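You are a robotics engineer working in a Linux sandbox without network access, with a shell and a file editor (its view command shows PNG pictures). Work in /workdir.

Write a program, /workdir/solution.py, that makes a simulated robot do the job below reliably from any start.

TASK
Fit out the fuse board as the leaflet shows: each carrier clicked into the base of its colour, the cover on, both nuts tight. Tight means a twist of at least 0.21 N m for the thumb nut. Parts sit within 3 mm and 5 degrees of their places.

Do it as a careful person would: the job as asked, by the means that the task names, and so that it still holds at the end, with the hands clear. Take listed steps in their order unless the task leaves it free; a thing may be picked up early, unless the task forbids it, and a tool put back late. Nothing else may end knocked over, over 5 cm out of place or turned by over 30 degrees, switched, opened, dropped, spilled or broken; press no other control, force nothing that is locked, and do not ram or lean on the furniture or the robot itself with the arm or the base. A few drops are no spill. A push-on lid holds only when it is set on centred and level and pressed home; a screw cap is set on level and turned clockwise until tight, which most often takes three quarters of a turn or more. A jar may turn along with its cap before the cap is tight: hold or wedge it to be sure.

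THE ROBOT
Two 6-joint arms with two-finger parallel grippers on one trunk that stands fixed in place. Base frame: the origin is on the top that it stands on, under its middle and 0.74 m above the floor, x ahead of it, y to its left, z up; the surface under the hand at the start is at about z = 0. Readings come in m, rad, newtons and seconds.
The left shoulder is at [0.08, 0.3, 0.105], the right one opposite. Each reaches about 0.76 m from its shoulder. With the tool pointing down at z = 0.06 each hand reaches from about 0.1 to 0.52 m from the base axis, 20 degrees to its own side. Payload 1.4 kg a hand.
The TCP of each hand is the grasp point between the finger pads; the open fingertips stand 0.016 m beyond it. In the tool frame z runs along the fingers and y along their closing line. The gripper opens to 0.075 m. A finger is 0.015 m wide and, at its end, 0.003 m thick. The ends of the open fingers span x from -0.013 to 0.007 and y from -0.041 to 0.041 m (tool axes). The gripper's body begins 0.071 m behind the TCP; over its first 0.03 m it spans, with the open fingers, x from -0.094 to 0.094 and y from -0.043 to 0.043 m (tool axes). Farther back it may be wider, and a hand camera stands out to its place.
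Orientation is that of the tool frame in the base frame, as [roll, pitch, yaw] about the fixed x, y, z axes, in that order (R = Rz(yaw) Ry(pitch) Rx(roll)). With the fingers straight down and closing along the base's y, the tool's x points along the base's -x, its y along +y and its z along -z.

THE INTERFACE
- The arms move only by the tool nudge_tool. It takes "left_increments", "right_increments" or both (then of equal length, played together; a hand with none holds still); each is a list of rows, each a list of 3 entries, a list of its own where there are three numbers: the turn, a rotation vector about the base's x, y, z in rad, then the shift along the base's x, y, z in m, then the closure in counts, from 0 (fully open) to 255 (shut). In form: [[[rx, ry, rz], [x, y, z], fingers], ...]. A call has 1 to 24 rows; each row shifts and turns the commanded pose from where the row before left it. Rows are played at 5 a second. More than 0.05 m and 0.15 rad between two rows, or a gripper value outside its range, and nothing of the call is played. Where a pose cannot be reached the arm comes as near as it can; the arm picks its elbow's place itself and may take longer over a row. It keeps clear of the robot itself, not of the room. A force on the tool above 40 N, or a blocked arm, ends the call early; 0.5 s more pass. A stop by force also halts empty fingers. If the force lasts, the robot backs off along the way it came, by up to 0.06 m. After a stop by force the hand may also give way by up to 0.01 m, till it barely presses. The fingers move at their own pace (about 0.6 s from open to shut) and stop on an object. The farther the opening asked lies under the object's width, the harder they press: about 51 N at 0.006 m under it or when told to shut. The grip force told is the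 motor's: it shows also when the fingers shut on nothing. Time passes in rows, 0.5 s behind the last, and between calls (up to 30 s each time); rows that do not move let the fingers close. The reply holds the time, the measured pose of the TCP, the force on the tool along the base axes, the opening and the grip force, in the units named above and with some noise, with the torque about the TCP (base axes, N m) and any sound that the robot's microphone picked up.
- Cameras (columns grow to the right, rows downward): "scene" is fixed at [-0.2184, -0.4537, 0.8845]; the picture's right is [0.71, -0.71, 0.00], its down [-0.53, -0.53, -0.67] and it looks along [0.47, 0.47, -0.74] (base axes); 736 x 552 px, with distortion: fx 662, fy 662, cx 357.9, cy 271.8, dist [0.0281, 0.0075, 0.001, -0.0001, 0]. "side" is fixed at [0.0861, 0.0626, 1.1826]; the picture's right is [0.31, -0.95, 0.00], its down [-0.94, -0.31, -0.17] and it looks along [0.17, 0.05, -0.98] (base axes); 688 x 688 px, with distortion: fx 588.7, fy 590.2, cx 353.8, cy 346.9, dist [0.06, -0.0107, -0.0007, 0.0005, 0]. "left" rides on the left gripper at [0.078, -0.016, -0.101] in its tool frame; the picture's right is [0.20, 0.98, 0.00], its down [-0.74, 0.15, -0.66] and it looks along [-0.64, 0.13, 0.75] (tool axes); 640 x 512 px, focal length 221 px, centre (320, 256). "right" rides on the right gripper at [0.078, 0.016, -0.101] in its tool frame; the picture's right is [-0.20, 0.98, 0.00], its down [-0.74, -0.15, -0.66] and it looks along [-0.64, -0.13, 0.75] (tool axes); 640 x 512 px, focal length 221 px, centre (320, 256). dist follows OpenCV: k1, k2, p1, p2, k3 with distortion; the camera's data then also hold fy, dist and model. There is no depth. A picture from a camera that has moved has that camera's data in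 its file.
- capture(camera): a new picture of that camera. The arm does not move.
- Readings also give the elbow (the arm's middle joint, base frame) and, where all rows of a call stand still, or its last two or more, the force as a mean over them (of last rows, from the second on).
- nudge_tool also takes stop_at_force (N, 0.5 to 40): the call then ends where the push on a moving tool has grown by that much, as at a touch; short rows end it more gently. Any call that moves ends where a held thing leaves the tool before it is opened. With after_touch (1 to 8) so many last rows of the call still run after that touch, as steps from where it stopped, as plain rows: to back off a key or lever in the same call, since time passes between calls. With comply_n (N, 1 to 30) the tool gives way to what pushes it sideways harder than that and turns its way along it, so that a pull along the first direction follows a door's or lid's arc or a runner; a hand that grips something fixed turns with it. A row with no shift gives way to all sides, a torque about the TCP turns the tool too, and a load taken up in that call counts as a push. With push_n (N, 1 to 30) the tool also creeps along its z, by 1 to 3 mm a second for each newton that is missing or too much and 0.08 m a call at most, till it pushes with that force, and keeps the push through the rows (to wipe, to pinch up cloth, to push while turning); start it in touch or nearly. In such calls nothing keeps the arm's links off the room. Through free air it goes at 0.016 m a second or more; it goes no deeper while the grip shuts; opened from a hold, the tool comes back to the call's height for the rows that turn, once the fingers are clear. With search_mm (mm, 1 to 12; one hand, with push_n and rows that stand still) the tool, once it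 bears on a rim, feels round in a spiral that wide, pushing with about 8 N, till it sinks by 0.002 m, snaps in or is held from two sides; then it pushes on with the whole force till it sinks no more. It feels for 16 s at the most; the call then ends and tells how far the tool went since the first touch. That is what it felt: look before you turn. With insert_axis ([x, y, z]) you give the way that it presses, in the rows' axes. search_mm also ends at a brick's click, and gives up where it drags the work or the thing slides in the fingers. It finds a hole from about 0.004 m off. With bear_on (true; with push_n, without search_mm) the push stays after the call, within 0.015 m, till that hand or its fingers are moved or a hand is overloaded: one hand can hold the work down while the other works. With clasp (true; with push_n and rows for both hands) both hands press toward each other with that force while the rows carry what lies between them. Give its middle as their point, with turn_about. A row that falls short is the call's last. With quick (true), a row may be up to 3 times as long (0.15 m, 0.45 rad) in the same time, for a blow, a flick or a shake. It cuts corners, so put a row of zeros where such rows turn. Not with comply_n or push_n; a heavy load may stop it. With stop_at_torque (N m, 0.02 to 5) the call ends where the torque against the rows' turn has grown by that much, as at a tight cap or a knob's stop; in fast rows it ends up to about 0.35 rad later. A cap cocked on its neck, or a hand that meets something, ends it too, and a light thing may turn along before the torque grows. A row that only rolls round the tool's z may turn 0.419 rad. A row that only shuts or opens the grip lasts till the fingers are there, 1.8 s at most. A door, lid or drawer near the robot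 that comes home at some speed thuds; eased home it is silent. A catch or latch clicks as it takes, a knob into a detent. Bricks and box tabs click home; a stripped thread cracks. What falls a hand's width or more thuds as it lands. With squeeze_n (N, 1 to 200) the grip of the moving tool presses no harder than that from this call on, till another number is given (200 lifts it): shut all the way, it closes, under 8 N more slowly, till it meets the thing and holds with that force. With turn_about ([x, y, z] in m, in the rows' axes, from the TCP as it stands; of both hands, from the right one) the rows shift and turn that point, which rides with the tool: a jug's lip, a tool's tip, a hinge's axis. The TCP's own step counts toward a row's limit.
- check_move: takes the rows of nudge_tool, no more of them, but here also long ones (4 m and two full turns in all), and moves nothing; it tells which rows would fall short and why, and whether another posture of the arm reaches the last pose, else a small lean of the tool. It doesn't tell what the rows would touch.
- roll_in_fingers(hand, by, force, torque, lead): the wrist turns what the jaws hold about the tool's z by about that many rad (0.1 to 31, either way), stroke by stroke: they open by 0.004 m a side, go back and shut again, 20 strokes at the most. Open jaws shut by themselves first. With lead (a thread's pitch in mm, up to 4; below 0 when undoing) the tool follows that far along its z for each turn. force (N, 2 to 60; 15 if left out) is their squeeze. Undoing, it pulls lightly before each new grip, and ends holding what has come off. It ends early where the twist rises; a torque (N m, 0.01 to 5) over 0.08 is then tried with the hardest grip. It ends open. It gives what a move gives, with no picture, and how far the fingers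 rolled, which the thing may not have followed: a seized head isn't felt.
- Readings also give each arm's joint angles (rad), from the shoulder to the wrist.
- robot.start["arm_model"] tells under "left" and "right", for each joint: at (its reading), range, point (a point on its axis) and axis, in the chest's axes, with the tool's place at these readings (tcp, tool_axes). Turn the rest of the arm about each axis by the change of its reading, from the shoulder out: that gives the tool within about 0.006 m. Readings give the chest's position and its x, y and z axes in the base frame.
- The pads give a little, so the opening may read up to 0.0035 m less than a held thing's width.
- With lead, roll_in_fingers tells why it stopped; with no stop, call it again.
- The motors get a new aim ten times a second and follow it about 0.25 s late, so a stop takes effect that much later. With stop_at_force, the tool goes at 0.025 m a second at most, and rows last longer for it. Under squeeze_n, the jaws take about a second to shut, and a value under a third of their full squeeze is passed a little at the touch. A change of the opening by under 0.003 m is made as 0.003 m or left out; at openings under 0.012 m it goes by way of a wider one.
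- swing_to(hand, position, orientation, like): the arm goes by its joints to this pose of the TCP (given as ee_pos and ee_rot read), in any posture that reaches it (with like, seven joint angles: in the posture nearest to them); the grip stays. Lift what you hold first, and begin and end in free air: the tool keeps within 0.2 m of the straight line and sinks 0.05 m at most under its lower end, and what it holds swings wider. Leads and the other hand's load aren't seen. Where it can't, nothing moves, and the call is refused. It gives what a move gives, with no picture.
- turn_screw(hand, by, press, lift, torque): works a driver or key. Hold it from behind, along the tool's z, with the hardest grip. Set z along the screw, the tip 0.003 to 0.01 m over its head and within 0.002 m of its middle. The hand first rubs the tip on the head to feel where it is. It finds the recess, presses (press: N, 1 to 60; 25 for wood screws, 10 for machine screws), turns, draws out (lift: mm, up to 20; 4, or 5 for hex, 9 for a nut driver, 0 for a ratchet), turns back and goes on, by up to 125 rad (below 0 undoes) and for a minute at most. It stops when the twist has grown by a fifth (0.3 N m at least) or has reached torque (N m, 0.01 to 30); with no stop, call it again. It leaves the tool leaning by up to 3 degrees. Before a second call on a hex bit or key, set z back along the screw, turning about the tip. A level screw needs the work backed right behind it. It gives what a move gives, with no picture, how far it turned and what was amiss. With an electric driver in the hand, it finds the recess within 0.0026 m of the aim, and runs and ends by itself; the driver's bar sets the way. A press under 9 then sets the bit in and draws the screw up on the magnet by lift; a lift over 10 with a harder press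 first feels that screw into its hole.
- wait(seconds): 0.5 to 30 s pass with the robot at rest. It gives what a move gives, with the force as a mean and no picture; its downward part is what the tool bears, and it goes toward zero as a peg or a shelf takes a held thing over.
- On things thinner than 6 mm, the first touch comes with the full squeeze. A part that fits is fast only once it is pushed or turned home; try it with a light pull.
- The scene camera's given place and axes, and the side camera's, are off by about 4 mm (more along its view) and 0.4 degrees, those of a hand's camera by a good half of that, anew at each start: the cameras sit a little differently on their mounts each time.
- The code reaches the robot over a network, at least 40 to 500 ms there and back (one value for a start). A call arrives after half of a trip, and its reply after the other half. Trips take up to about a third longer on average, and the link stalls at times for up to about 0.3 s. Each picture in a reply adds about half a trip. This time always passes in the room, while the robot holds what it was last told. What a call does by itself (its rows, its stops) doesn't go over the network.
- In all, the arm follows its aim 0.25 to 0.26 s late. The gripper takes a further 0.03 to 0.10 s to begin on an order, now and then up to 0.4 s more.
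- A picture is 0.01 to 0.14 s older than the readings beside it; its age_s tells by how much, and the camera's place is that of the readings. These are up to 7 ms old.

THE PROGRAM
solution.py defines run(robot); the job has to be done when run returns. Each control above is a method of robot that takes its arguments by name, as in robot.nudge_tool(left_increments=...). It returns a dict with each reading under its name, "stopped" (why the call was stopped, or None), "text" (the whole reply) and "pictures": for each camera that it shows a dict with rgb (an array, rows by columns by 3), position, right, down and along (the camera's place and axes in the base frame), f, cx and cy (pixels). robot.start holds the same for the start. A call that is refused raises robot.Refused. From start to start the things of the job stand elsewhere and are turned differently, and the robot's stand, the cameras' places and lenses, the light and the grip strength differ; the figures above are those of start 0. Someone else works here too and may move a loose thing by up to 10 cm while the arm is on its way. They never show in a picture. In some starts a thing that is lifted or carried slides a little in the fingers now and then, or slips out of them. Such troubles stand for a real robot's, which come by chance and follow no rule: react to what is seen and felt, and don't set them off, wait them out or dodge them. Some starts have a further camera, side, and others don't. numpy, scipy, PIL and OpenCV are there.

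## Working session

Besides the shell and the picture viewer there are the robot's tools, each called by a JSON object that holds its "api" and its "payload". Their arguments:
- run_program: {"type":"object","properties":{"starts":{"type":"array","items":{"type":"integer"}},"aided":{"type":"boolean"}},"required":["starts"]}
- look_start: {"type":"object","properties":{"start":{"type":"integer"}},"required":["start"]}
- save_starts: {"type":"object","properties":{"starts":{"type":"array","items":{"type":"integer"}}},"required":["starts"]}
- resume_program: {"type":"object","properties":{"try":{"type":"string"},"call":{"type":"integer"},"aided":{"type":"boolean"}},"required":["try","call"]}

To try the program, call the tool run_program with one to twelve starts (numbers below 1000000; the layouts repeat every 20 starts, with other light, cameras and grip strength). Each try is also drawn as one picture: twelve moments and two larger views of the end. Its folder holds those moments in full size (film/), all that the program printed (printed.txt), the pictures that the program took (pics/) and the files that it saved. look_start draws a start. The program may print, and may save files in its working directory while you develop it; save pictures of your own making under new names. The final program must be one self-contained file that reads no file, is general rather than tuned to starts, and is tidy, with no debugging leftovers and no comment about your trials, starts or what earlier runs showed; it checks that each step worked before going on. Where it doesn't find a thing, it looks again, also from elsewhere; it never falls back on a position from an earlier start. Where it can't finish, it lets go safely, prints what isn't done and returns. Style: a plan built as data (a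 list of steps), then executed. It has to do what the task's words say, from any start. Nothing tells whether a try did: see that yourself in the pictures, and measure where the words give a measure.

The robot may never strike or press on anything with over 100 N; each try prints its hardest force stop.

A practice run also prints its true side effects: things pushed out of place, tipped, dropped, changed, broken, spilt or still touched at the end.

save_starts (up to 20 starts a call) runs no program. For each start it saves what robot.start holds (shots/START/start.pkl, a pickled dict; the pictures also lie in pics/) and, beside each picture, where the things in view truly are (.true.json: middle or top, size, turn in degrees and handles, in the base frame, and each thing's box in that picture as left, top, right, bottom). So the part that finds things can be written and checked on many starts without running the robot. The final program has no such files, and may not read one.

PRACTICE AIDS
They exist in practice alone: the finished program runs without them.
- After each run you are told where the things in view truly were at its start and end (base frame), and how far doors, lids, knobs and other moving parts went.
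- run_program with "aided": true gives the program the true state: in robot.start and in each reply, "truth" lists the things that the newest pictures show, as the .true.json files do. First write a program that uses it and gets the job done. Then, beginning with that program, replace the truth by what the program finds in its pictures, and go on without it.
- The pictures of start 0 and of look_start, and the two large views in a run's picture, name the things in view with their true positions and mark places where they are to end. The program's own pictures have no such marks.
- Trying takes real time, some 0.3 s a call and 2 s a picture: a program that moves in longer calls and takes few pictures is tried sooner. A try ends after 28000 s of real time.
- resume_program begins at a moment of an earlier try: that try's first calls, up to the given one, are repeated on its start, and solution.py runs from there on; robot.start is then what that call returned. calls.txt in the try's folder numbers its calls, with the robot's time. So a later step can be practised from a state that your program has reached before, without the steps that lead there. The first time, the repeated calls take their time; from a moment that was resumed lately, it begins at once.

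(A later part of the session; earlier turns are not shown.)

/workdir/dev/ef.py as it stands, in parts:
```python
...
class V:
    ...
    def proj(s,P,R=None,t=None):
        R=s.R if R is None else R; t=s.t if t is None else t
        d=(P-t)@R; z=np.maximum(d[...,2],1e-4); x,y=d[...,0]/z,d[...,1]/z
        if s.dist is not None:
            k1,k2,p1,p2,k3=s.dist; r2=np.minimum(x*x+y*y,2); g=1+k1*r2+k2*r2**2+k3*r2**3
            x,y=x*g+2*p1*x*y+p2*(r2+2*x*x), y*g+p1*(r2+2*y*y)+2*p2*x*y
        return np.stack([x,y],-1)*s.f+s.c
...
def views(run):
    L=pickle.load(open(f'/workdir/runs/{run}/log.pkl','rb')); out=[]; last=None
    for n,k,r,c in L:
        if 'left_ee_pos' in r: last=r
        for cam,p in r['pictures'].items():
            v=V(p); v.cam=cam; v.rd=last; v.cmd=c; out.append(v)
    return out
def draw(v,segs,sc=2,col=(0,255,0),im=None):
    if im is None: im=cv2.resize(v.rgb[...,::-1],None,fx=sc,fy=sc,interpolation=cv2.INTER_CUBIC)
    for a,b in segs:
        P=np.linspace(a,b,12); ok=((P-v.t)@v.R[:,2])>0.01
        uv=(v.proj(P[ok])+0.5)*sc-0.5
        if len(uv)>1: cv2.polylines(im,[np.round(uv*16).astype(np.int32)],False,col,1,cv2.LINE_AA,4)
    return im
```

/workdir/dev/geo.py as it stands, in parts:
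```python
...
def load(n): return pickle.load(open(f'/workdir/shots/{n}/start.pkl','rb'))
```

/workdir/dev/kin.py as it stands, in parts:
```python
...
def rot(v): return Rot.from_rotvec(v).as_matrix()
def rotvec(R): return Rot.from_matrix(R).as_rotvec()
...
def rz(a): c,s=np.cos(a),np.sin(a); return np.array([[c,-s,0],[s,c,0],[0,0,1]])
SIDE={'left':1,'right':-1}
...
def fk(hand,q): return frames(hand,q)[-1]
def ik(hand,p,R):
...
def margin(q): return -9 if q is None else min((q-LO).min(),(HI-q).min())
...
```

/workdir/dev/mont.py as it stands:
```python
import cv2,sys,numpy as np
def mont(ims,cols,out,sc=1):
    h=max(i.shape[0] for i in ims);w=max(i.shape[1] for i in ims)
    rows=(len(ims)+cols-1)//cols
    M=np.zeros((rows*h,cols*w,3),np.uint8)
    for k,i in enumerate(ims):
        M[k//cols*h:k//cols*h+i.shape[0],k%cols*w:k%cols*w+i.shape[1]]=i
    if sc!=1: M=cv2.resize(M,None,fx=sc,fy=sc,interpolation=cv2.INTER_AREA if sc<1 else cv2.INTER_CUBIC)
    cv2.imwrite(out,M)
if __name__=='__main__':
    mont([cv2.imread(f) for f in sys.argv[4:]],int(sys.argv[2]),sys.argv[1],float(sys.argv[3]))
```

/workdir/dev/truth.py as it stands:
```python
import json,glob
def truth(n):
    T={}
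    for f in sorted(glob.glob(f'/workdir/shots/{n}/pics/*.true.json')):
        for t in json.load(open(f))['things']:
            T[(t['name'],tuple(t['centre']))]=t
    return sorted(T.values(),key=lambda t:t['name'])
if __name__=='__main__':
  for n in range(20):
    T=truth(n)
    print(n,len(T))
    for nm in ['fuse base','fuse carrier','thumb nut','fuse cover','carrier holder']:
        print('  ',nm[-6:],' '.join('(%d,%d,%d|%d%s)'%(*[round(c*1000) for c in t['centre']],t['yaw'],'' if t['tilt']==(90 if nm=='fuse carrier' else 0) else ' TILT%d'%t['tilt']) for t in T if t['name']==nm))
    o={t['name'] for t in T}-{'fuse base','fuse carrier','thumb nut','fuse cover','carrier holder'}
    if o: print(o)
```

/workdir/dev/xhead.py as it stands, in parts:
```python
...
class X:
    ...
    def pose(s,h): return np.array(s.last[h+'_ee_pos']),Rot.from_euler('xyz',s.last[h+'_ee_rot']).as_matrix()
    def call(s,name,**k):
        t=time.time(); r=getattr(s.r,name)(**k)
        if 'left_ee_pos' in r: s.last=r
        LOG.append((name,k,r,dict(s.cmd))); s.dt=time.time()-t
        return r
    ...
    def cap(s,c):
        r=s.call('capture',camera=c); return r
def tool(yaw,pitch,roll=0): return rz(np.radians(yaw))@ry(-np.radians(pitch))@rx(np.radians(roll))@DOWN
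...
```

View /workdir/dev/c.png

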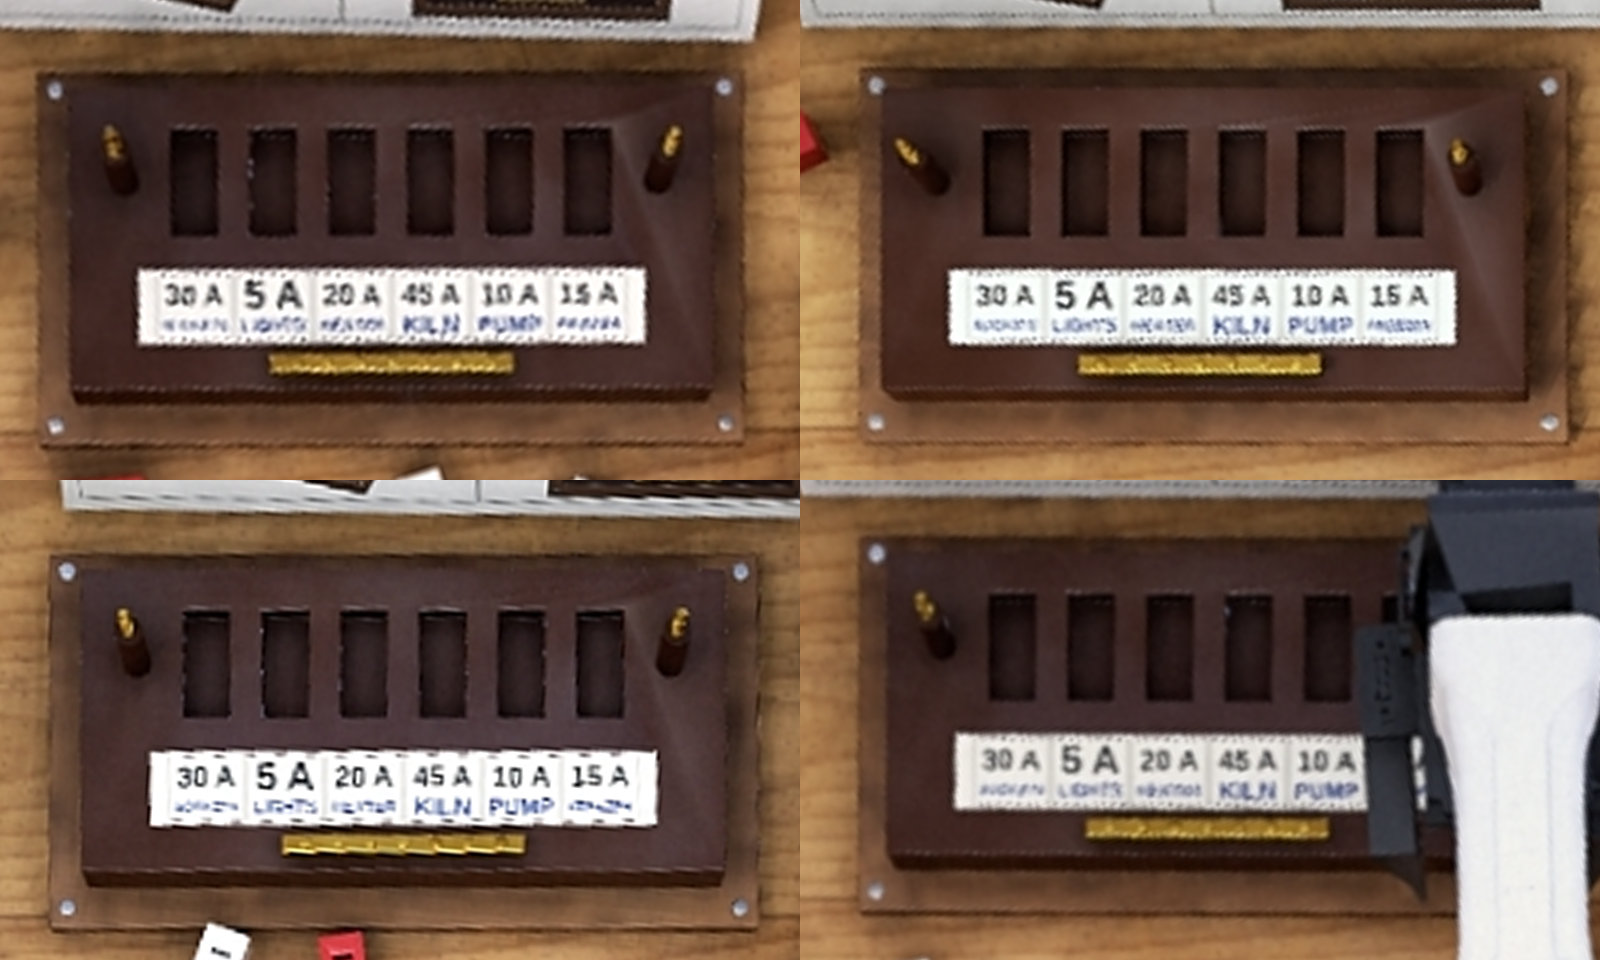

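```bash
cd /workdir; cat >> dev/xhead.py <<'E'
HULL=np.array([[0,.041,.016],[0,-.041,.016],[.094,.03,-.085],[.094,-.03,-.085],[.094,0,-.12],[-.094,.05,-.071],[-.094,-.05,-.071],[-.08,0,-.2]])
def jgo(x,h,q1,hold=0):
    q0=ik(h,*x.cmd[h]); n=1
    while True:
        P=[fk(h,q0+(q1-q0)*k/n) for k in range(n+1)]
        rows=[[list(rotvec(b[1]@a[1].T)),list(b[0]-a[0]),x.grip[h]] for a,b in zip(P,P[1:])]
        if max(max(np.linalg.norm(r[0])/0.14,np.linalg.norm(r[1])/0.045) for r in rows)<1: break
        n+=1
    rows+=[[[0,0,0],[0,0,0],x.grip[h]]]*hold
    x.cmd[h]=P[-1]
    for i in range(0,len(rows),24):
        r=x.call('nudge_tool',**{h+'_increments':rows[i:i+24]})
        if 'out of reach' in r['text'] or r['stopped']:
            print('SHORT',[l for l in r['text'].split('\n') if 'reach' in l],r['stopped']); x.cmd[h]=x.pose(h); break
    return r
E
cat > dev/e2.py <<'E'
def body(x):
    T=x.r.start['truth']; H=[t for t in T if t['name']=='carrier holder'][0]['centre']
    B=np.array([H[0]+0.11,H[1]+0.285,0.035]); rng=np.random.default_rng(int(abs(H[1])*1000))
    def free(h,q):
        p,R=fk(h,q); P=HULL@R.T+p
        return (P[:,2].min()>(0.125 if P[:,0].max()>B[0]-0.05 else 0.085)) and (P[:,0]-0.3*P[:,2]).max()<B[0]+0.03 and np.hypot(P[:,0]-0.06,P[:,1]-0.3*SIDE[h]).min()>0.11 and np.hypot(P[:,0],P[:,1]).min()>0.14 and P[:,0].min()>0.05
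    for h in ('right','left'):
        o='left' if h=='right' else 'right'
        jgo(x,o,ik(o,np.array([0.28,0.52*SIDE[o],0.17]),tool(45*SIDE[o],15)))
        n=0
        while n<45:
            p=np.array([rng.uniform(0.15,0.52),rng.uniform(-0.45,0.25)*-SIDE[h],rng.uniform(0.09,0.22)])
            R=tool(rng.uniform(-110,110),rng.uniform(-25,35),rng.uniform(-35,35)); q=ik(h,p,R)
            if margin(q)<0.05: continue
            q0=ik(h,*x.cmd[h])
            if np.abs(q-q0).max()>1.3 or not free(h,q) or not all(free(h,q0+(q-q0)*k/10) for k in range(3,10)): continue
            c=p+R@(0.078,0,-0.101); d=R.T@(B-(0.06,0,0)-c); d/=np.linalg.norm(d)
            if n%3 and d@np.array([-0.25,0,0.97])<0.85: continue
            jgo(x,h,q,hold=1); x.cap(h); n+=1
E
cat dev/kin.py dev/xhead.py dev/e2.py > solution.py
```

```text
(no output)
```

{"api": "run_program", "payload": {"starts": [0,4,16], "aided": true}}

```text
start 0: the program ran to its end; ended at 214 s after 182 calls; force stops 0; side effects: none; picture: runs/003_start0/film.png
truly, at the start (base frame, m): fuse base middle [0.328, 0.2, 0.012], turned -174.0 degrees; fuse base middle [0.317, 0.031, 0.012], turned 106.0 degrees; fuse base middle [0.258, 0.14, 0.012], turned 115.0 degrees; fuse base middle [0.465, 0.286, 0.012], turned 13.0 degrees; fuse base middle [0.227, 0.194, 0.012], turned 94.0 degrees; fuse base middle [0.263, 0.279, 0.012], turned 80.0 degrees; fuse cover middle [0.346, 0.507, 0.032], turned 164.0 degrees; fuse carrier middle [0.189, -0.115, 0.011], turned 2.0 degrees; fuse carrier middle [0.313, -0.052, 0.011], turned -38.0 degrees; fuse carrier middle [0.225, -0.043, 0.011], turned 3.0 degrees; fuse carrier middle [0.184, 0.104, 0.011], turned 55.0 degrees; fuse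 carrier middle [0.354, -0.403, 0.011], turned 87.0 degrees; fuse carrier middle [0.139, -0.042, 0.011], turned -41.0 degrees; thumb nut middle [0.191, -0.318, 0.008], turned 20.0 degrees; thumb nut middle [0.121, -0.183, 0.008], turned 101.0 degrees; carrier holder middle [0.375, -0.235, 0.01], turned -90.0 degrees
truly, at the end (base frame, m): fuse base middle [0.328, 0.2, 0.012], turned -174.0 degrees; fuse base middle [0.317, 0.031, 0.012], turned 106.0 degrees; fuse base middle [0.258, 0.14, 0.012], turned 115.0 degrees; fuse base middle [0.465, 0.286, 0.012], turned 13.0 degrees; fuse base middle [0.227, 0.194, 0.012], turned 94.0 degrees; fuse base middle [0.263, 0.279, 0.012], turned 80.0 degrees; fuse cover middle [0.346, 0.507, 0.032], turned 164.0 degrees; fuse carrier middle [0.189, -0.115, 0.011], turned 2.0 degrees; fuse carrier middle [0.313, -0.052, 0.011], turned -38.0 degrees; fuse carrier middle [0.225, -0.043, 0.011], turned 3.0 degrees; fuse carrier middle [0.184, 0.104, 0.011], turned 55.0 degrees; fuse carrier middle [0.354, -0.403, 0.011], turned 87.0 degrees; fuse carrier middle [0.139, -0.042, 0.011], turned -41.0 degrees; thumb nut middle [0.191, -0.318, 0.008], turned 20.0 degrees; thumb nut middle [0.121, -0.183, 0.008], turned 101.0 degrees; leaflet middle [0.668, 0.072, 0.133], turned -91.0 degrees

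start 4: the program ran to its end; ended at 268 s after 182 calls; force stops 0; side effects: none; picture: runs/003_start4/film.png
truly, at the start (base frame, m): fuse base middle [0.455, 0.275, 0.012], turned -155.0 degrees; fuse base middle [0.234, 0.202, 0.012], turned -106.0 degrees; fuse base middle [0.211, 0.109, 0.012], turned 165.0 degrees; fuse base middle [0.148, 0.01, 0.012], turned 119.0 degrees; fuse base middle [0.333, 0.362, 0.012], turned -107.0 degrees; fuse base middle [0.227, 0.324, 0.012], turned 159.0 degrees; fuse cover middle [0.132, 0.473, 0.032], turned 8.0 degrees; fuse carrier middle [0.381, -0.377, 0.011], turned -89.0 degrees; fuse carrier middle [0.178, -0.264, 0.011], turned 157.0 degrees; fuse carrier middle [0.449, -0.18, 0.011], turned -72.0 degrees; fuse carrier middle [0.208, -0.399, 0.011], turned 127.0 degrees; fuse carrier middle [0.243, 0.029, 0.011], turned 132.0 degrees; fuse carrier middle [0.175, -0.156, 0.011], turned 110.0 degrees; thumb nut middle [0.215, -0.096, 0.008], turned 108.0 degrees; thumb nut middle [0.282, -0.426, 0.008], turned 174.0 degrees; carrier holder middle [0.325, -0.235, 0.01], turned -90.0 degrees
truly, at the end (base frame, m): fuse base middle [0.455, 0.275, 0.012], turned -155.0 degrees; fuse base middle [0.234, 0.202, 0.012], turned -106.0 degrees; fuse base middle [0.211, 0.109, 0.012], turned 165.0 degrees; fuse base middle [0.148, 0.01, 0.012], turned 119.0 degrees; fuse base middle [0.333, 0.362, 0.012], turned -107.0 degrees; fuse base middle [0.227, 0.324, 0.012], turned 159.0 degrees; fuse cover middle [0.132, 0.473, 0.032], turned 8.0 degrees; fuse carrier middle [0.381, -0.377, 0.011], turned -89.0 degrees; fuse carrier middle [0.178, -0.264, 0.011], turned 157.0 degrees; fuse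 carrier middle [0.449, -0.18, 0.011], turned -72.0 degrees; fuse carrier middle [0.208, -0.399, 0.011], turned 127.0 degrees; fuse carrier middle [0.243, 0.029, 0.011], turned 132.0 degrees; fuse carrier middle [0.175, -0.156, 0.011], turned 110.0 degrees; thumb nut middle [0.215, -0.096, 0.008], turned 108.0 degrees; thumb nut middle [0.282, -0.426, 0.008], turned 174.0 degrees; carrier holder middle [0.325, -0.235, 0.01], turned -90.0 degrees

start 16: the program ran to its end; ended at 248 s after 182 calls; force stops 0; side effects: none; picture: runs/003_start16/film.png
truly, at the start (base frame, m): fuse base middle [0.378, -0.021, 0.012], turned -82.0 degrees; fuse base middle [0.381, 0.047, 0.012], turned 70.0 degrees; fuse base middle [0.319, 0.301, 0.012], turned 96.0 degrees; fuse base middle [0.326, 0.111, 0.012], turned -43.0 degrees; fuse base middle [0.284, 0.039, 0.012], turned -77.0 degrees; fuse base middle [0.243, -0.08, 0.012], turned -47.0 degrees; fuse cover middle [0.397, 0.219, 0.032], turned -3.0 degrees; fuse carrier middle [0.339, -0.097, 0.011], turned 166.0 degrees; fuse carrier middle [0.291, -0.169, 0.011], turned 173.0 degrees; fuse carrier middle [0.253, -0.265, 0.011], turned 27.0 degrees; fuse carrier middle [0.554, -0.283, 0.011], turned 32.0 degrees; fuse carrier middle [0.383, -0.436, 0.011], turned 94.0 degrees; fuse carrier middle [0.365, -0.212, 0.011], turned -169.0 degrees; thumb nut middle [0.455, -0.517, 0.008], turned -70.0 degrees; thumb nut middle [0.323, -0.454, 0.008], turned 162.0 degrees; carrier holder middle [0.425, -0.335, 0.01], turned -90.0 degrees
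truly, at the end (base frame, m): fuse base middle [0.378, -0.021, 0.012], turned -82.0 degrees; fuse base middle [0.381, 0.047, 0.012], turned 70.0 degrees; fuse base middle [0.319, 0.301, 0.012], turned 96.0 degrees; fuse base middle [0.326, 0.111, 0.012], turned -43.0 degrees; fuse base middle [0.284, 0.039, 0.012], turned -77.0 degrees; fuse base middle [0.243, -0.08, 0.012], turned -47.0 degrees; fuse cover middle [0.397, 0.219, 0.032], turned -3.0 degrees; fuse carrier middle [0.339, -0.097, 0.011], turned 166.0 degrees; fuse carrier middle [0.291, -0.169, 0.011], turned 173.0 degrees; fuse carrier middle [0.253, -0.265, 0.011], turned 27.0 degrees; fuse carrier middle [0.554, -0.283, 0.011], turned 32.0 degrees; fuse carrier middle [0.383, -0.436, 0.011], turned 94.0 degrees; fuse carrier middle [0.365, -0.212, 0.011], turned -169.0 degrees; thumb nut middle [0.455, -0.517, 0.008], turned -70.0 degrees; thumb nut middle [0.323, -0.454, 0.008], turned 162.0 degrees; carrier holder middle [0.425, -0.335, 0.01], turned -90.0 degrees
```

```bash
ls /workdir/runs
```

```text
002_start0
003_start0
003_start16
003_start4
```

```bash
cd /workdir/dev; cat >> ef.py <<'E'
def box_edges(c,size,R=np.eye(3),skip_bottom=False):
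    out=[]; h=np.array(size)/2; c=np.array(c,float)
    for a in range(3):
        b,d=(a+1)%3,(a+2)%3
        for sb in(-1,1):
            for sd in(-1,1):
                m=c+R[:,b]*sb*h[b]+R[:,d]*sd*h[d]
                if skip_bottom and a!=2 and (m-c)[2]<-1e-4: continue
                out.append((m-R[:,a]*h[a],m+R[:,a]*h[a],R[:,b]*sb,R[:,d]*sd))
    return out
def rect_edges(c,sx,sy,R=np.eye(3)):
    P=[np.array(c)+R@(a*sx/2,b*sy/2,0) for a,b in((1,1),(-1,1),(-1,-1),(1,-1))]; n=R[:,2]
    return [(P[i],P[(i+1)%4],n,n) for i in range(4)]
def hidden(eye,P,boxes,shrink=0.0007):
    hid=np.zeros(len(P),bool)
    for c,size,R in boxes:
        o=(eye-c)@R; d=(P-eye)@R; d=np.where(np.abs(d)<1e-9,1e-9,d); h=np.array(size)/2-shrink
        t1=(-h-o)/d; t2=(h-o)/d; tn=np.minimum(t1,t2).max(1); tf=np.maximum(t1,t2).min(1)
        hid|=(tn<tf)&(tn<1)&(tf>0)
    return hid
def sample(v,E,boxes,mask,step=4,border=3):
    E=np.array(E); I=[];U=[]
    vis=(np.einsum('ij,ij->i',v.t-E[:,0],E[:,2])>0)|(np.einsum('ij,ij->i',v.t-E[:,0],E[:,3])>0)
    for i in np.flatnonzero(vis):
        a,b=E[i,:2]; d=max(0.05,min(np.linalg.norm(a-v.t),np.linalg.norm(b-v.t),np.linalg.norm((a+b)/2-v.t)))
        n=int(np.linalg.norm(np.cross(b-a,(a+b)/2-v.t))/np.linalg.norm((a+b)/2-v.t)/d*v.f[0]/step)
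        if n<2: continue
        u=(np.arange(n)+1)/(n+1); I+= [i]*n; U+=list(u)
    I=np.array(I,int);U=np.array(U)
    P=E[I,0]+(E[I,1]-E[I,0])*U[:,None]; uv=v.proj(P); H,W=v.rgb.shape[:2]
    ok=((P-v.t)@v.R[:,2]>0.02)&(uv>border).all(1)&(uv<(W-1-border,H-1-border)).all(1)
    ok&=~hidden(v.t,P,boxes)
    if mask is not None: k=np.flatnonzero(ok); ok[k]=~mask[uv[k,1].round().astype(int),uv[k,0].round().astype(int)]
    I,U,P,uv=I[ok],U[ok],P[ok],uv[ok]
    T=v.proj(P+(E[I,1]-E[I,0])*1e-3)-uv; T/=np.linalg.norm(T,axis=1,keepdims=True)+1e-12
    return I,U,P,uv,np.stack([-T[:,1],T[:,0]],1)
def grab(img,uv):
    uv=uv.astype(np.float32); return cv2.remap(img,uv[...,0],uv[...,1],cv2.INTER_LINEAR,borderMode=cv2.BORDER_REPLICATE)
def peaks(v,uv,n,reach):
    s=np.arange(-reach-1.5,reach+1.6,0.5); T=np.stack([n[:,1],-n[:,0]],1)
    pr=sum(grab(v.img,uv[:,None]+T[:,None]*k+n[:,None]*s[None,:,None]) for k in(-1,0,1))/3
    g=np.linalg.norm(pr[:,4:]-pr[:,:-4],axis=2)+np.linalg.norm(pr[:,3:-1]-pr[:,1:-3],axis=2); s=s[2:-2]
    g=g/((pr[:,4:]+pr[:,:-4]).mean(2).mean(1,keepdims=True)/2+50)
    sc=np.minimum(g,1.0)+0.05*g; sc=sc*np.exp(-0.5*(s/(0.8*reach))**2)
    ispk=np.zeros_like(g,bool); ispk[:,1:-1]=(g[:,1:-1]>=g[:,:-2])&(g[:,1:-1]>=g[:,2:])
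    k=np.clip((sc*ispk).argmax(1),1,len(s)-2); r=np.arange(len(k)); a,b,c=g[r,k-1],g[r,k],g[r,k+1]
    off=s[k]+0.5*np.clip(0.5*(a-c)/np.minimum(a-2*b+c,-1e-6),-1,1)
    return off,b*ispk[r,k]
E
cat > cal1.py <<'E'
from ef import *
import truth
from mont import mont
G=dict(top=0.036,lx=-0.0615,lw=0.037,ll=0.250,pitch=0.039,pw=0.0235,pl=0.0535,px0=-0.103,px1=0.047,py=0.16,plz=0.008,qx0=-0.122,qx1=0.06,qy=0.176)
def board(B,g):
    E=rect_edges(B+(g['lx'],0,g['top']+0.0005),g['lw'],g['ll'])
    for i in range(6): E+=rect_edges(B+(0,(i-2.5)*g['pitch'],g['top']),g['pl'],g['pw'])
    E+=rect_edges(B+((g['px0']+g['px1'])/2,0,g['top']),g['px1']-g['px0'],2*g['py'])
    return E
def scene(n):
    T=truth.truth(n); E=[];bx=[]
    for t in T:
        c=np.array(t['centre']); R=rz(np.radians(t['yaw']))
        if t['name']=='fuse base': E+=box_edges(c,t['size'],R); bx.append((c,t['size'],R))
        if t['name']=='carrier holder': E+=rect_edges(c+(0,0,0.01),0.14,0.15,R); bx.append((c,t['size'],R)); H=c
        if t['name']=='fuse carrier':
            c=c+R@(0.0075,0,0); s=(0.022,0.048,0.022); E+=box_edges(c,s,R); bx.append((c,s,R))
    B=np.array([H[0]+0.11,H[1]+0.285,0]); bx.append((B+(-0.028,0,0.017),(0.15,0.32,0.034),np.eye(3)))
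    return E,bx,B
def gmask(vs):
    g=np.array([v.rgb.max(2) for v in vs]); m=(np.percentile(g,15,axis=0)<35)|(g.std(0)<14)
    m=(np.percentile(g,80,axis=0)<95)|(g.std(0)<18); m[:190]=0
    m=cv2.morphologyEx(m.astype(np.uint8),cv2.MORPH_CLOSE,np.ones((15,15))); m[330:]=1
    return cv2.dilate(m,np.ones((7,7)))>0
def coarse(v,E,bx,mask):
    g=cv2.GaussianBlur(np.log(v.img+25),(0,0),1.5); gx=cv2.Sobel(g,-1,1,0)/8; gy=cv2.Sobel(g,-1,0,1)/8
    J=np.stack([(gx*gx).sum(2),(gx*gy).sum(2),(gy*gy).sum(2)],-1); J[mask]=0
    m=J[...,0]+J[...,2]; J=J/(m+0.003)[...,None]
    I,U,P,uv,n=sample(v,E,bx,mask,6); w=np.stack([n[:,0]**2,2*n[:,0]*n[:,1],n[:,1]**2],1); w=w-0.35*np.array([1,0,1])
    tcp=v.t+v.R@(0,0,0.0); best=np.zeros(6); rng=np.random.default_rng(0); piv=np.array(v.rd[v.cam+'_ee_pos'])-0.08*Rot.from_euler('xyz',v.rd[v.cam+'_ee_rot']).as_matrix()[:,2]
    for blur,sr,st,N in((5,.035,.004,2500),(3,.015,.004,1200),(2,.008,.003,800),(1,.004,.0015,600)):
        Jb=cv2.GaussianBlur(J,(0,0),blur); X=best+rng.normal(size=(N,6))*([sr]*3+[st]*3); X[0]=best
        Rs=Rot.from_rotvec(X[:,:3]).as_matrix(); ts=piv+Rs@(v.t-piv)+X[:,3:]
        q=v.proj(P[None],Rs@v.R,ts[:,None]).astype(np.float32)
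        sc=(cv2.remap(Jb,q[...,0],q[...,1],cv2.INTER_LINEAR)*w).sum((1,2)); best=X[sc.argmax()]
    R=rot(best[:3]); v.t=piv+R@(v.t-piv)+best[3:]; v.R=R@v.R
def refine(v,E,bx,mask,reaches=(6,4,3,2,2)):
    for reach in reaches:
        I,U,P,uv,n=sample(v,E,bx,mask); off,g=peaks(v,uv,n,reach); ok=g>0.15
        if ok.sum()<30: return 0,9,0
        q=uv+n*off[:,None]
        f=lambda x:((v.proj(P[ok],rot(x[:3])@v.R,v.t+x[3:])-q[ok])*n[ok]).sum(1)
        r=least_squares(f,np.zeros(6),loss='cauchy',f_scale=reach/4,x_scale=[1,1,1,.2,.2,.2])
        v.R=rot(r.x[:3])@v.R; v.t=v.t+r.x[3:]
    v.m=(I[ok],U[ok],q[ok],n[ok]); v.J=r.jac
    return len(ok),np.median(np.abs(r.fun)),(np.abs(r.fun)<0.8).sum()/len(ok)
if __name__=='__main__':
  ALL={}
  for n in (0,4,16):
    vs=views(f'003_start{n}'); E,bx,B=scene(n); E=board(B,G)+E
    masks={h:gmask([v for v in vs if v.cam==h]) for h in SIDE}
    for v in vs:
        try: coarse(v,E,bx,masks[v.cam]); v.q=refine(v,E,bx,masks[v.cam])
        except Exception as e: v.q=(0,9,0)
        v.img=None
    print(n,np.round(sorted(v.q[2] for v in vs),2))
    ALL[n]=(vs,masks)
    if n==0: mont([draw(v,[e[:2] for e in E],1.5) for v in vs[1:90:15]],2,'c.png')
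  pickle.dump(ALL,open('cal1.pkl','wb'))
E
time python3 cal1.py
```

```text
0 [0.56 0.57 0.57 0.58 0.58 0.59 0.59 0.59 0.61 0.61 0.62 0.63 0.63 0.63 0.63 0.63 0.63 0.64 0.64 0.65 0.65 0.65 0.67 0.67 0.67 0.67 0.68 0.68 0.68 0.68 0.69 0.7  0.7
 0.7  0.7  0.7  0.71 0.71 0.71 0.71 0.71 0.72 0.73 0.73 0.73 0.73 0.73 0.73 0.73 0.74 0.74 0.74 0.75 0.75 0.75 0.75 0.75 0.75 0.75 0.76 0.76 0.76 0.76 0.76 0.76 0.77
 0.77 0.78 0.78 0.78 0.78 0.78 0.78 0.79 0.79 0.79 0.81 0.81 0.81 0.81 0.81 0.82 0.86 0.86 0.87 0.88 0.88 0.88 0.89 1.  ]
4 [0.   0.57 0.59 0.6  0.61 0.61 0.62 0.62 0.62 0.64 0.65 0.66 0.66 0.66 0.66 0.67 0.67 0.67 0.68 0.68 0.68 0.69 0.69 0.69 0.69 0.69 0.69 0.69 0.7  0.7  0.7  0.7  0.7
 0.7  0.71 0.71 0.71 0.71 0.71 0.71 0.71 0.71 0.72 0.72 0.72 0.72 0.72 0.72 0.73 0.73 0.74 0.74 0.74 0.74 0.75 0.75 0.75 0.76 0.76 0.76 0.76 0.76 0.76 0.77 0.77 0.77
 0.78 0.78 0.78 0.78 0.78 0.78 0.78 0.78 0.79 0.79 0.79 0.79 0.79 0.79 0.8  0.8  0.8  0.81 0.82 0.84 0.84 0.85 0.87 0.91]
16 [0.   0.57 0.58 0.58 0.58 0.59 0.59 0.61 0.62 0.62 0.62 0.62 0.63 0.63 0.63 0.63 0.64 0.64 0.65 0.65 0.66 0.66 0.66 0.67 0.67 0.67 0.67 0.67 0.68 0.68 0.68 0.69 0.69
 0.69 0.69 0.69 0.7  0.7  0.7  0.7  0.71 0.71 0.71 0.71 0.71 0.72 0.73 0.73 0.73 0.73 0.73 0.73 0.73 0.74 0.74 0.74 0.74 0.75 0.76 0.76 0.76 0.76 0.76 0.77 0.77 0.77
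 0.77 0.78 0.79 0.79 0.8  0.8  0.8  0.81 0.81 0.81 0.82 0.82 0.82 0.83 0.83 0.84 0.84 0.84 0.85 0.86 0.86 0.9  0.93 0.94]
real	0m53.462s
user	0m52.293s
sys	0m3.148s
```

View /workdir/dev/c.png

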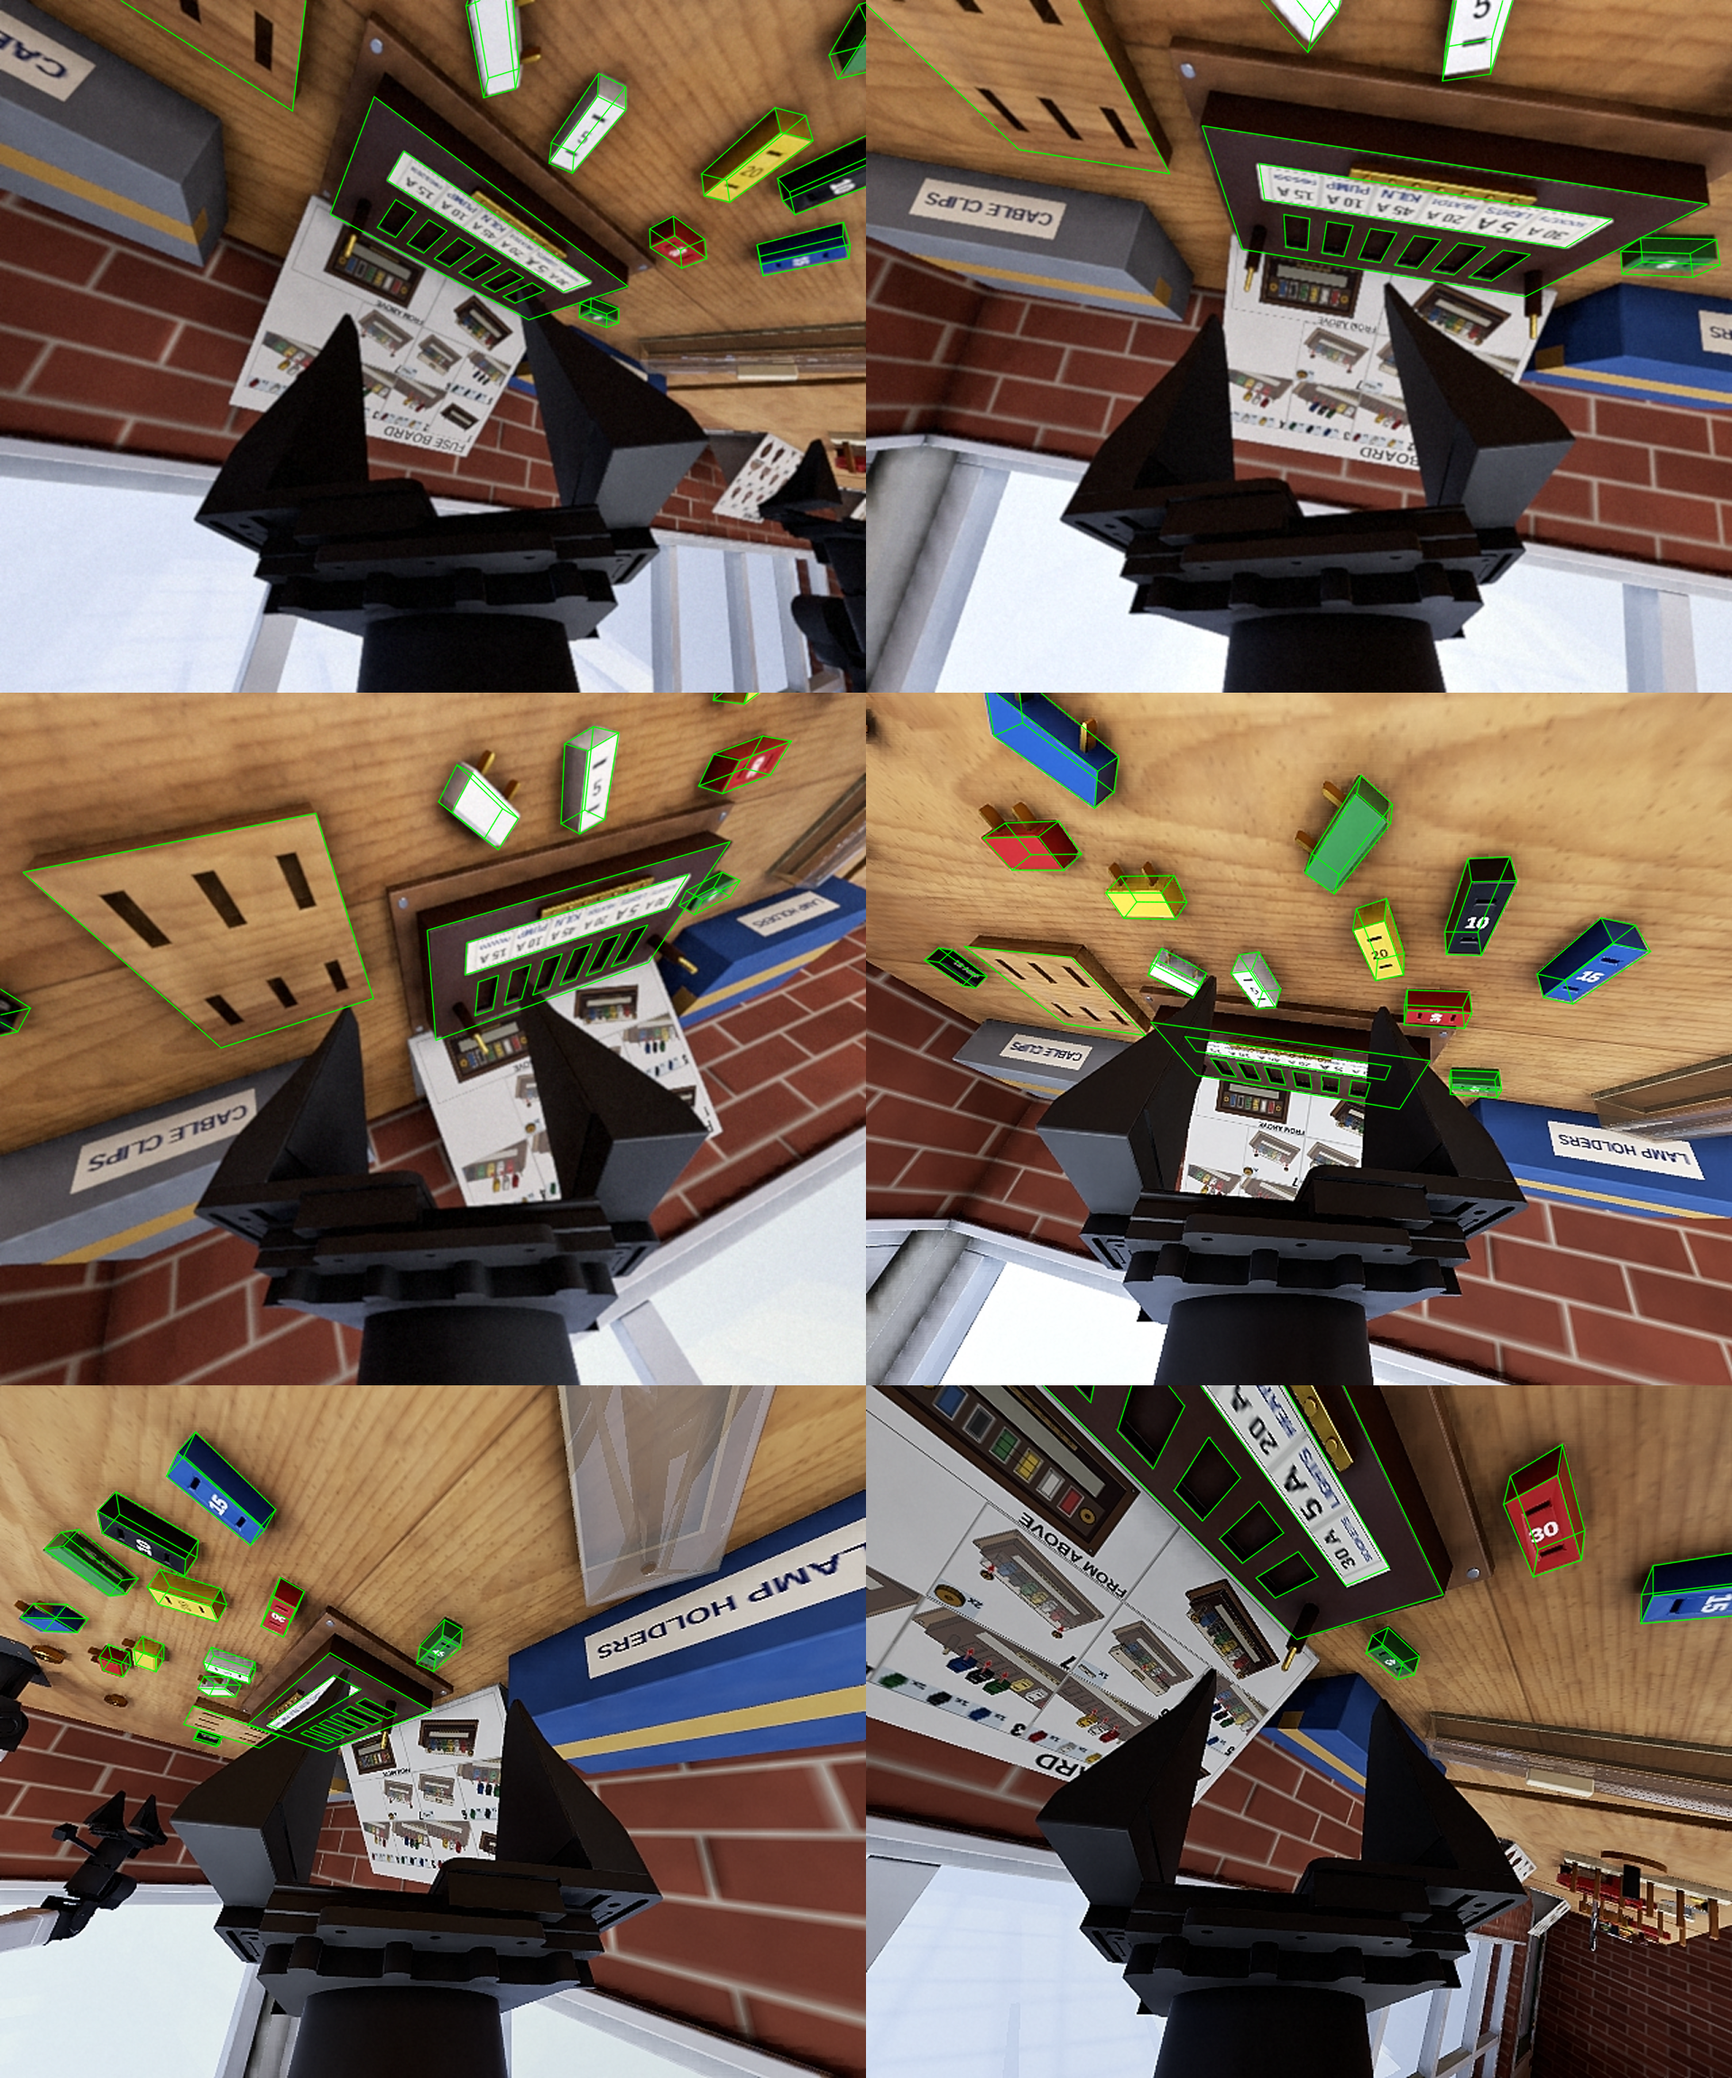

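```bash
cd /workdir/dev; cat > cal2.py <<'E'
from cal1 import *
ALL=pickle.load(open('cal1.pkl','rb'))
G.update(bl=.052,bw=.022,bh=.024,cl=.048,cw=.022,c0=-.0035,c1=.0185,f=221.,cx=319.5,cy=255.5,sx=.04,sy=.045,sl=.036,sw=.012,ly=0,dpy=0)
for n in ALL:
    G[f'Bx{n}']=0;G[f'By{n}']=0
    for i,t in enumerate(truth.truth(n)):
        if t['name'] in('fuse base','fuse carrier'):
            for a in 'xyr': G[f'{a}{n}_{i}']=0
TR={n:truth.truth(n) for n in ALL}
def model(n,g):
    E=[];bx=[]
    for i,t in enumerate(TR[n]):
        c=np.array(t['centre']); R=rz(np.radians(t['yaw']))
        if t['name'] in('fuse base','fuse carrier'): c=c+(g[f'x{n}_{i}'],g[f'y{n}_{i}'],0); R=R@rz(g[f'r{n}_{i}']*20)
        if t['name']=='fuse base': s=(g['bw'],g['bl'],g['bh']); c[2]=s[2]/2; E+=box_edges(c,s,R,True); bx.append((c,s,R))
        if t['name']=='carrier holder':
            E+=rect_edges(c+(0,0,0.01),0.14,0.15,R); bx.append((c,t['size'],R)); H=c
            for a in(-1,1):
                for b in(-1,0,1): E+=rect_edges(c+(a*g['sx'],b*g['sy'],0.01),g['sl'],g['sw'])
        if t['name']=='fuse carrier':
            c=c+R@((g['c0']+g['c1'])/2,0,0); s=(g['c1']-g['c0'],g['cl'],g['cw']); c[2]=s[2]/2; E+=box_edges(c,s,R,True); bx.append((c,s,R))
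    B=np.array([H[0]+0.11+g[f'Bx{n}'],H[1]+0.285+g[f'By{n}'],0]); bx.append((B+(-0.028,0,0.017),(0.15,0.32,0.034),np.eye(3)))
    bx.append((B+(-0.089,0,0.039),(0.01,0.12,0.008),np.eye(3)))
    return np.array(board(B,g)+E),bx,B
keys=[k for k in G if k not in('plz','qx0','qx1','qy','ly','dpy')]
for it in range(4):
    Hs=np.zeros((len(keys),)*2); bs=np.zeros(len(keys)); allr=[]
    for n,(vs,masks) in ALL.items():
        E,bx,B=model(n,G); dE=[]
        for k in keys:
            g=dict(G); g[k]+=1e-4; dE.append((model(n,g)[0]-E)[:,:2]/1e-4)
        dE=np.array(dE)
        for v in vs:
            v.img=v.rgb.astype(np.float32); v.f[:]=G['f']; v.c[:]=G['cx'],G['cy']
            try: v.q=refine(v,E,bx,masks[v.cam],(4,2.5) if it<2 else (2,))
            except Exception: v.q=(0,9,0)
            v.img=None
            if v.q[0]<150: continue
            I,U,q,nn=v.m; P=E[I,0]+(E[I,1]-E[I,0])*U[:,None]; uv=v.proj(P); r=((uv-q)*nn).sum(1); allr.append(r)
            JP=np.stack([((v.proj(P+1e-5*e)-uv)*nn).sum(1)/1e-5 for e in np.eye(3)],1)
            Jg=np.einsum('knj,nj->nk',dE[:,I,0]+(dE[:,I,1]-dE[:,I,0])*U[None,:,None],JP)
            Jg[:,keys.index('f')]=((uv-v.c)/v.f*nn).sum(1); Jg[:,keys.index('cx')]=nn[:,0]; Jg[:,keys.index('cy')]=nn[:,1]
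            Jc=np.c_[np.cross(P-v.t,JP),JP]; w=1/np.sqrt(1+(r/0.5)**2); Jc*=w[:,None]; Jg*=w[:,None]
            Q,_=np.linalg.qr(Jc); Jg-=Q@(Q.T@Jg); Hs+=Jg.T@Jg; bs+=Jg.T@(r*w); v.cov=np.linalg.inv(Jc.T@Jc)
    pr=np.array([1/0.00003**2 if '_' in k else 1e-3 for k in keys]); x0=np.array([G[k] if '_' in k else 0 for k in keys])
    dx=-np.linalg.solve(Hs+np.diag(pr),bs+pr*x0)
    for k,d in zip(keys,dx): G[k]+=d
    print(it,np.median(np.abs(np.concatenate(allr))),len(allr))
print({k:round(G[k]*(1 if G[k]>10 else 1000),2) for k in keys if '_' not in k})
print(np.std([G[k] for k in keys if '_' in k]))
pickle.dump((ALL,G),open('cal2.pkl','wb'))
E
time python3 cal2.py | sed 's/np.float64//g'
```

```text
0 0.40950040096957796 256
1 0.32390322338503386 256
2 0.2539363531389488 256
3 0.22644415032246934 255
{'top': (41.6), 'lx': (-61.22), 'lw': (37.1), 'll': (250.53), 'pitch': (38.96), 'pw': (22.64), 'pl': (52.16), 'px0': (-102.63), 'px1': (47.9), 'py': (159.7), 'bl': (51.56), 'bw': (21.9), 'bh': (24.35), 'cl': (48.08), 'cw': (22.16), 'c0': (-5.05), 'c1': (18.2), 'f': (220.96), 'cx': (319.47), 'cy': (255.54), 'sx': (41.07), 'sy': (46.04), 'sl': (34.96), 'sw': (11.54), 'Bx0': (-2.03), 'By0': (-0.1), 'Bx4': (-2.31), 'By4': (0.02), 'Bx16': (-2.36), 'By16': (0.1)}
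2.5711441347951805e-05
real	0m25.418s
user	0m47.617s
sys	0m0.877s
```

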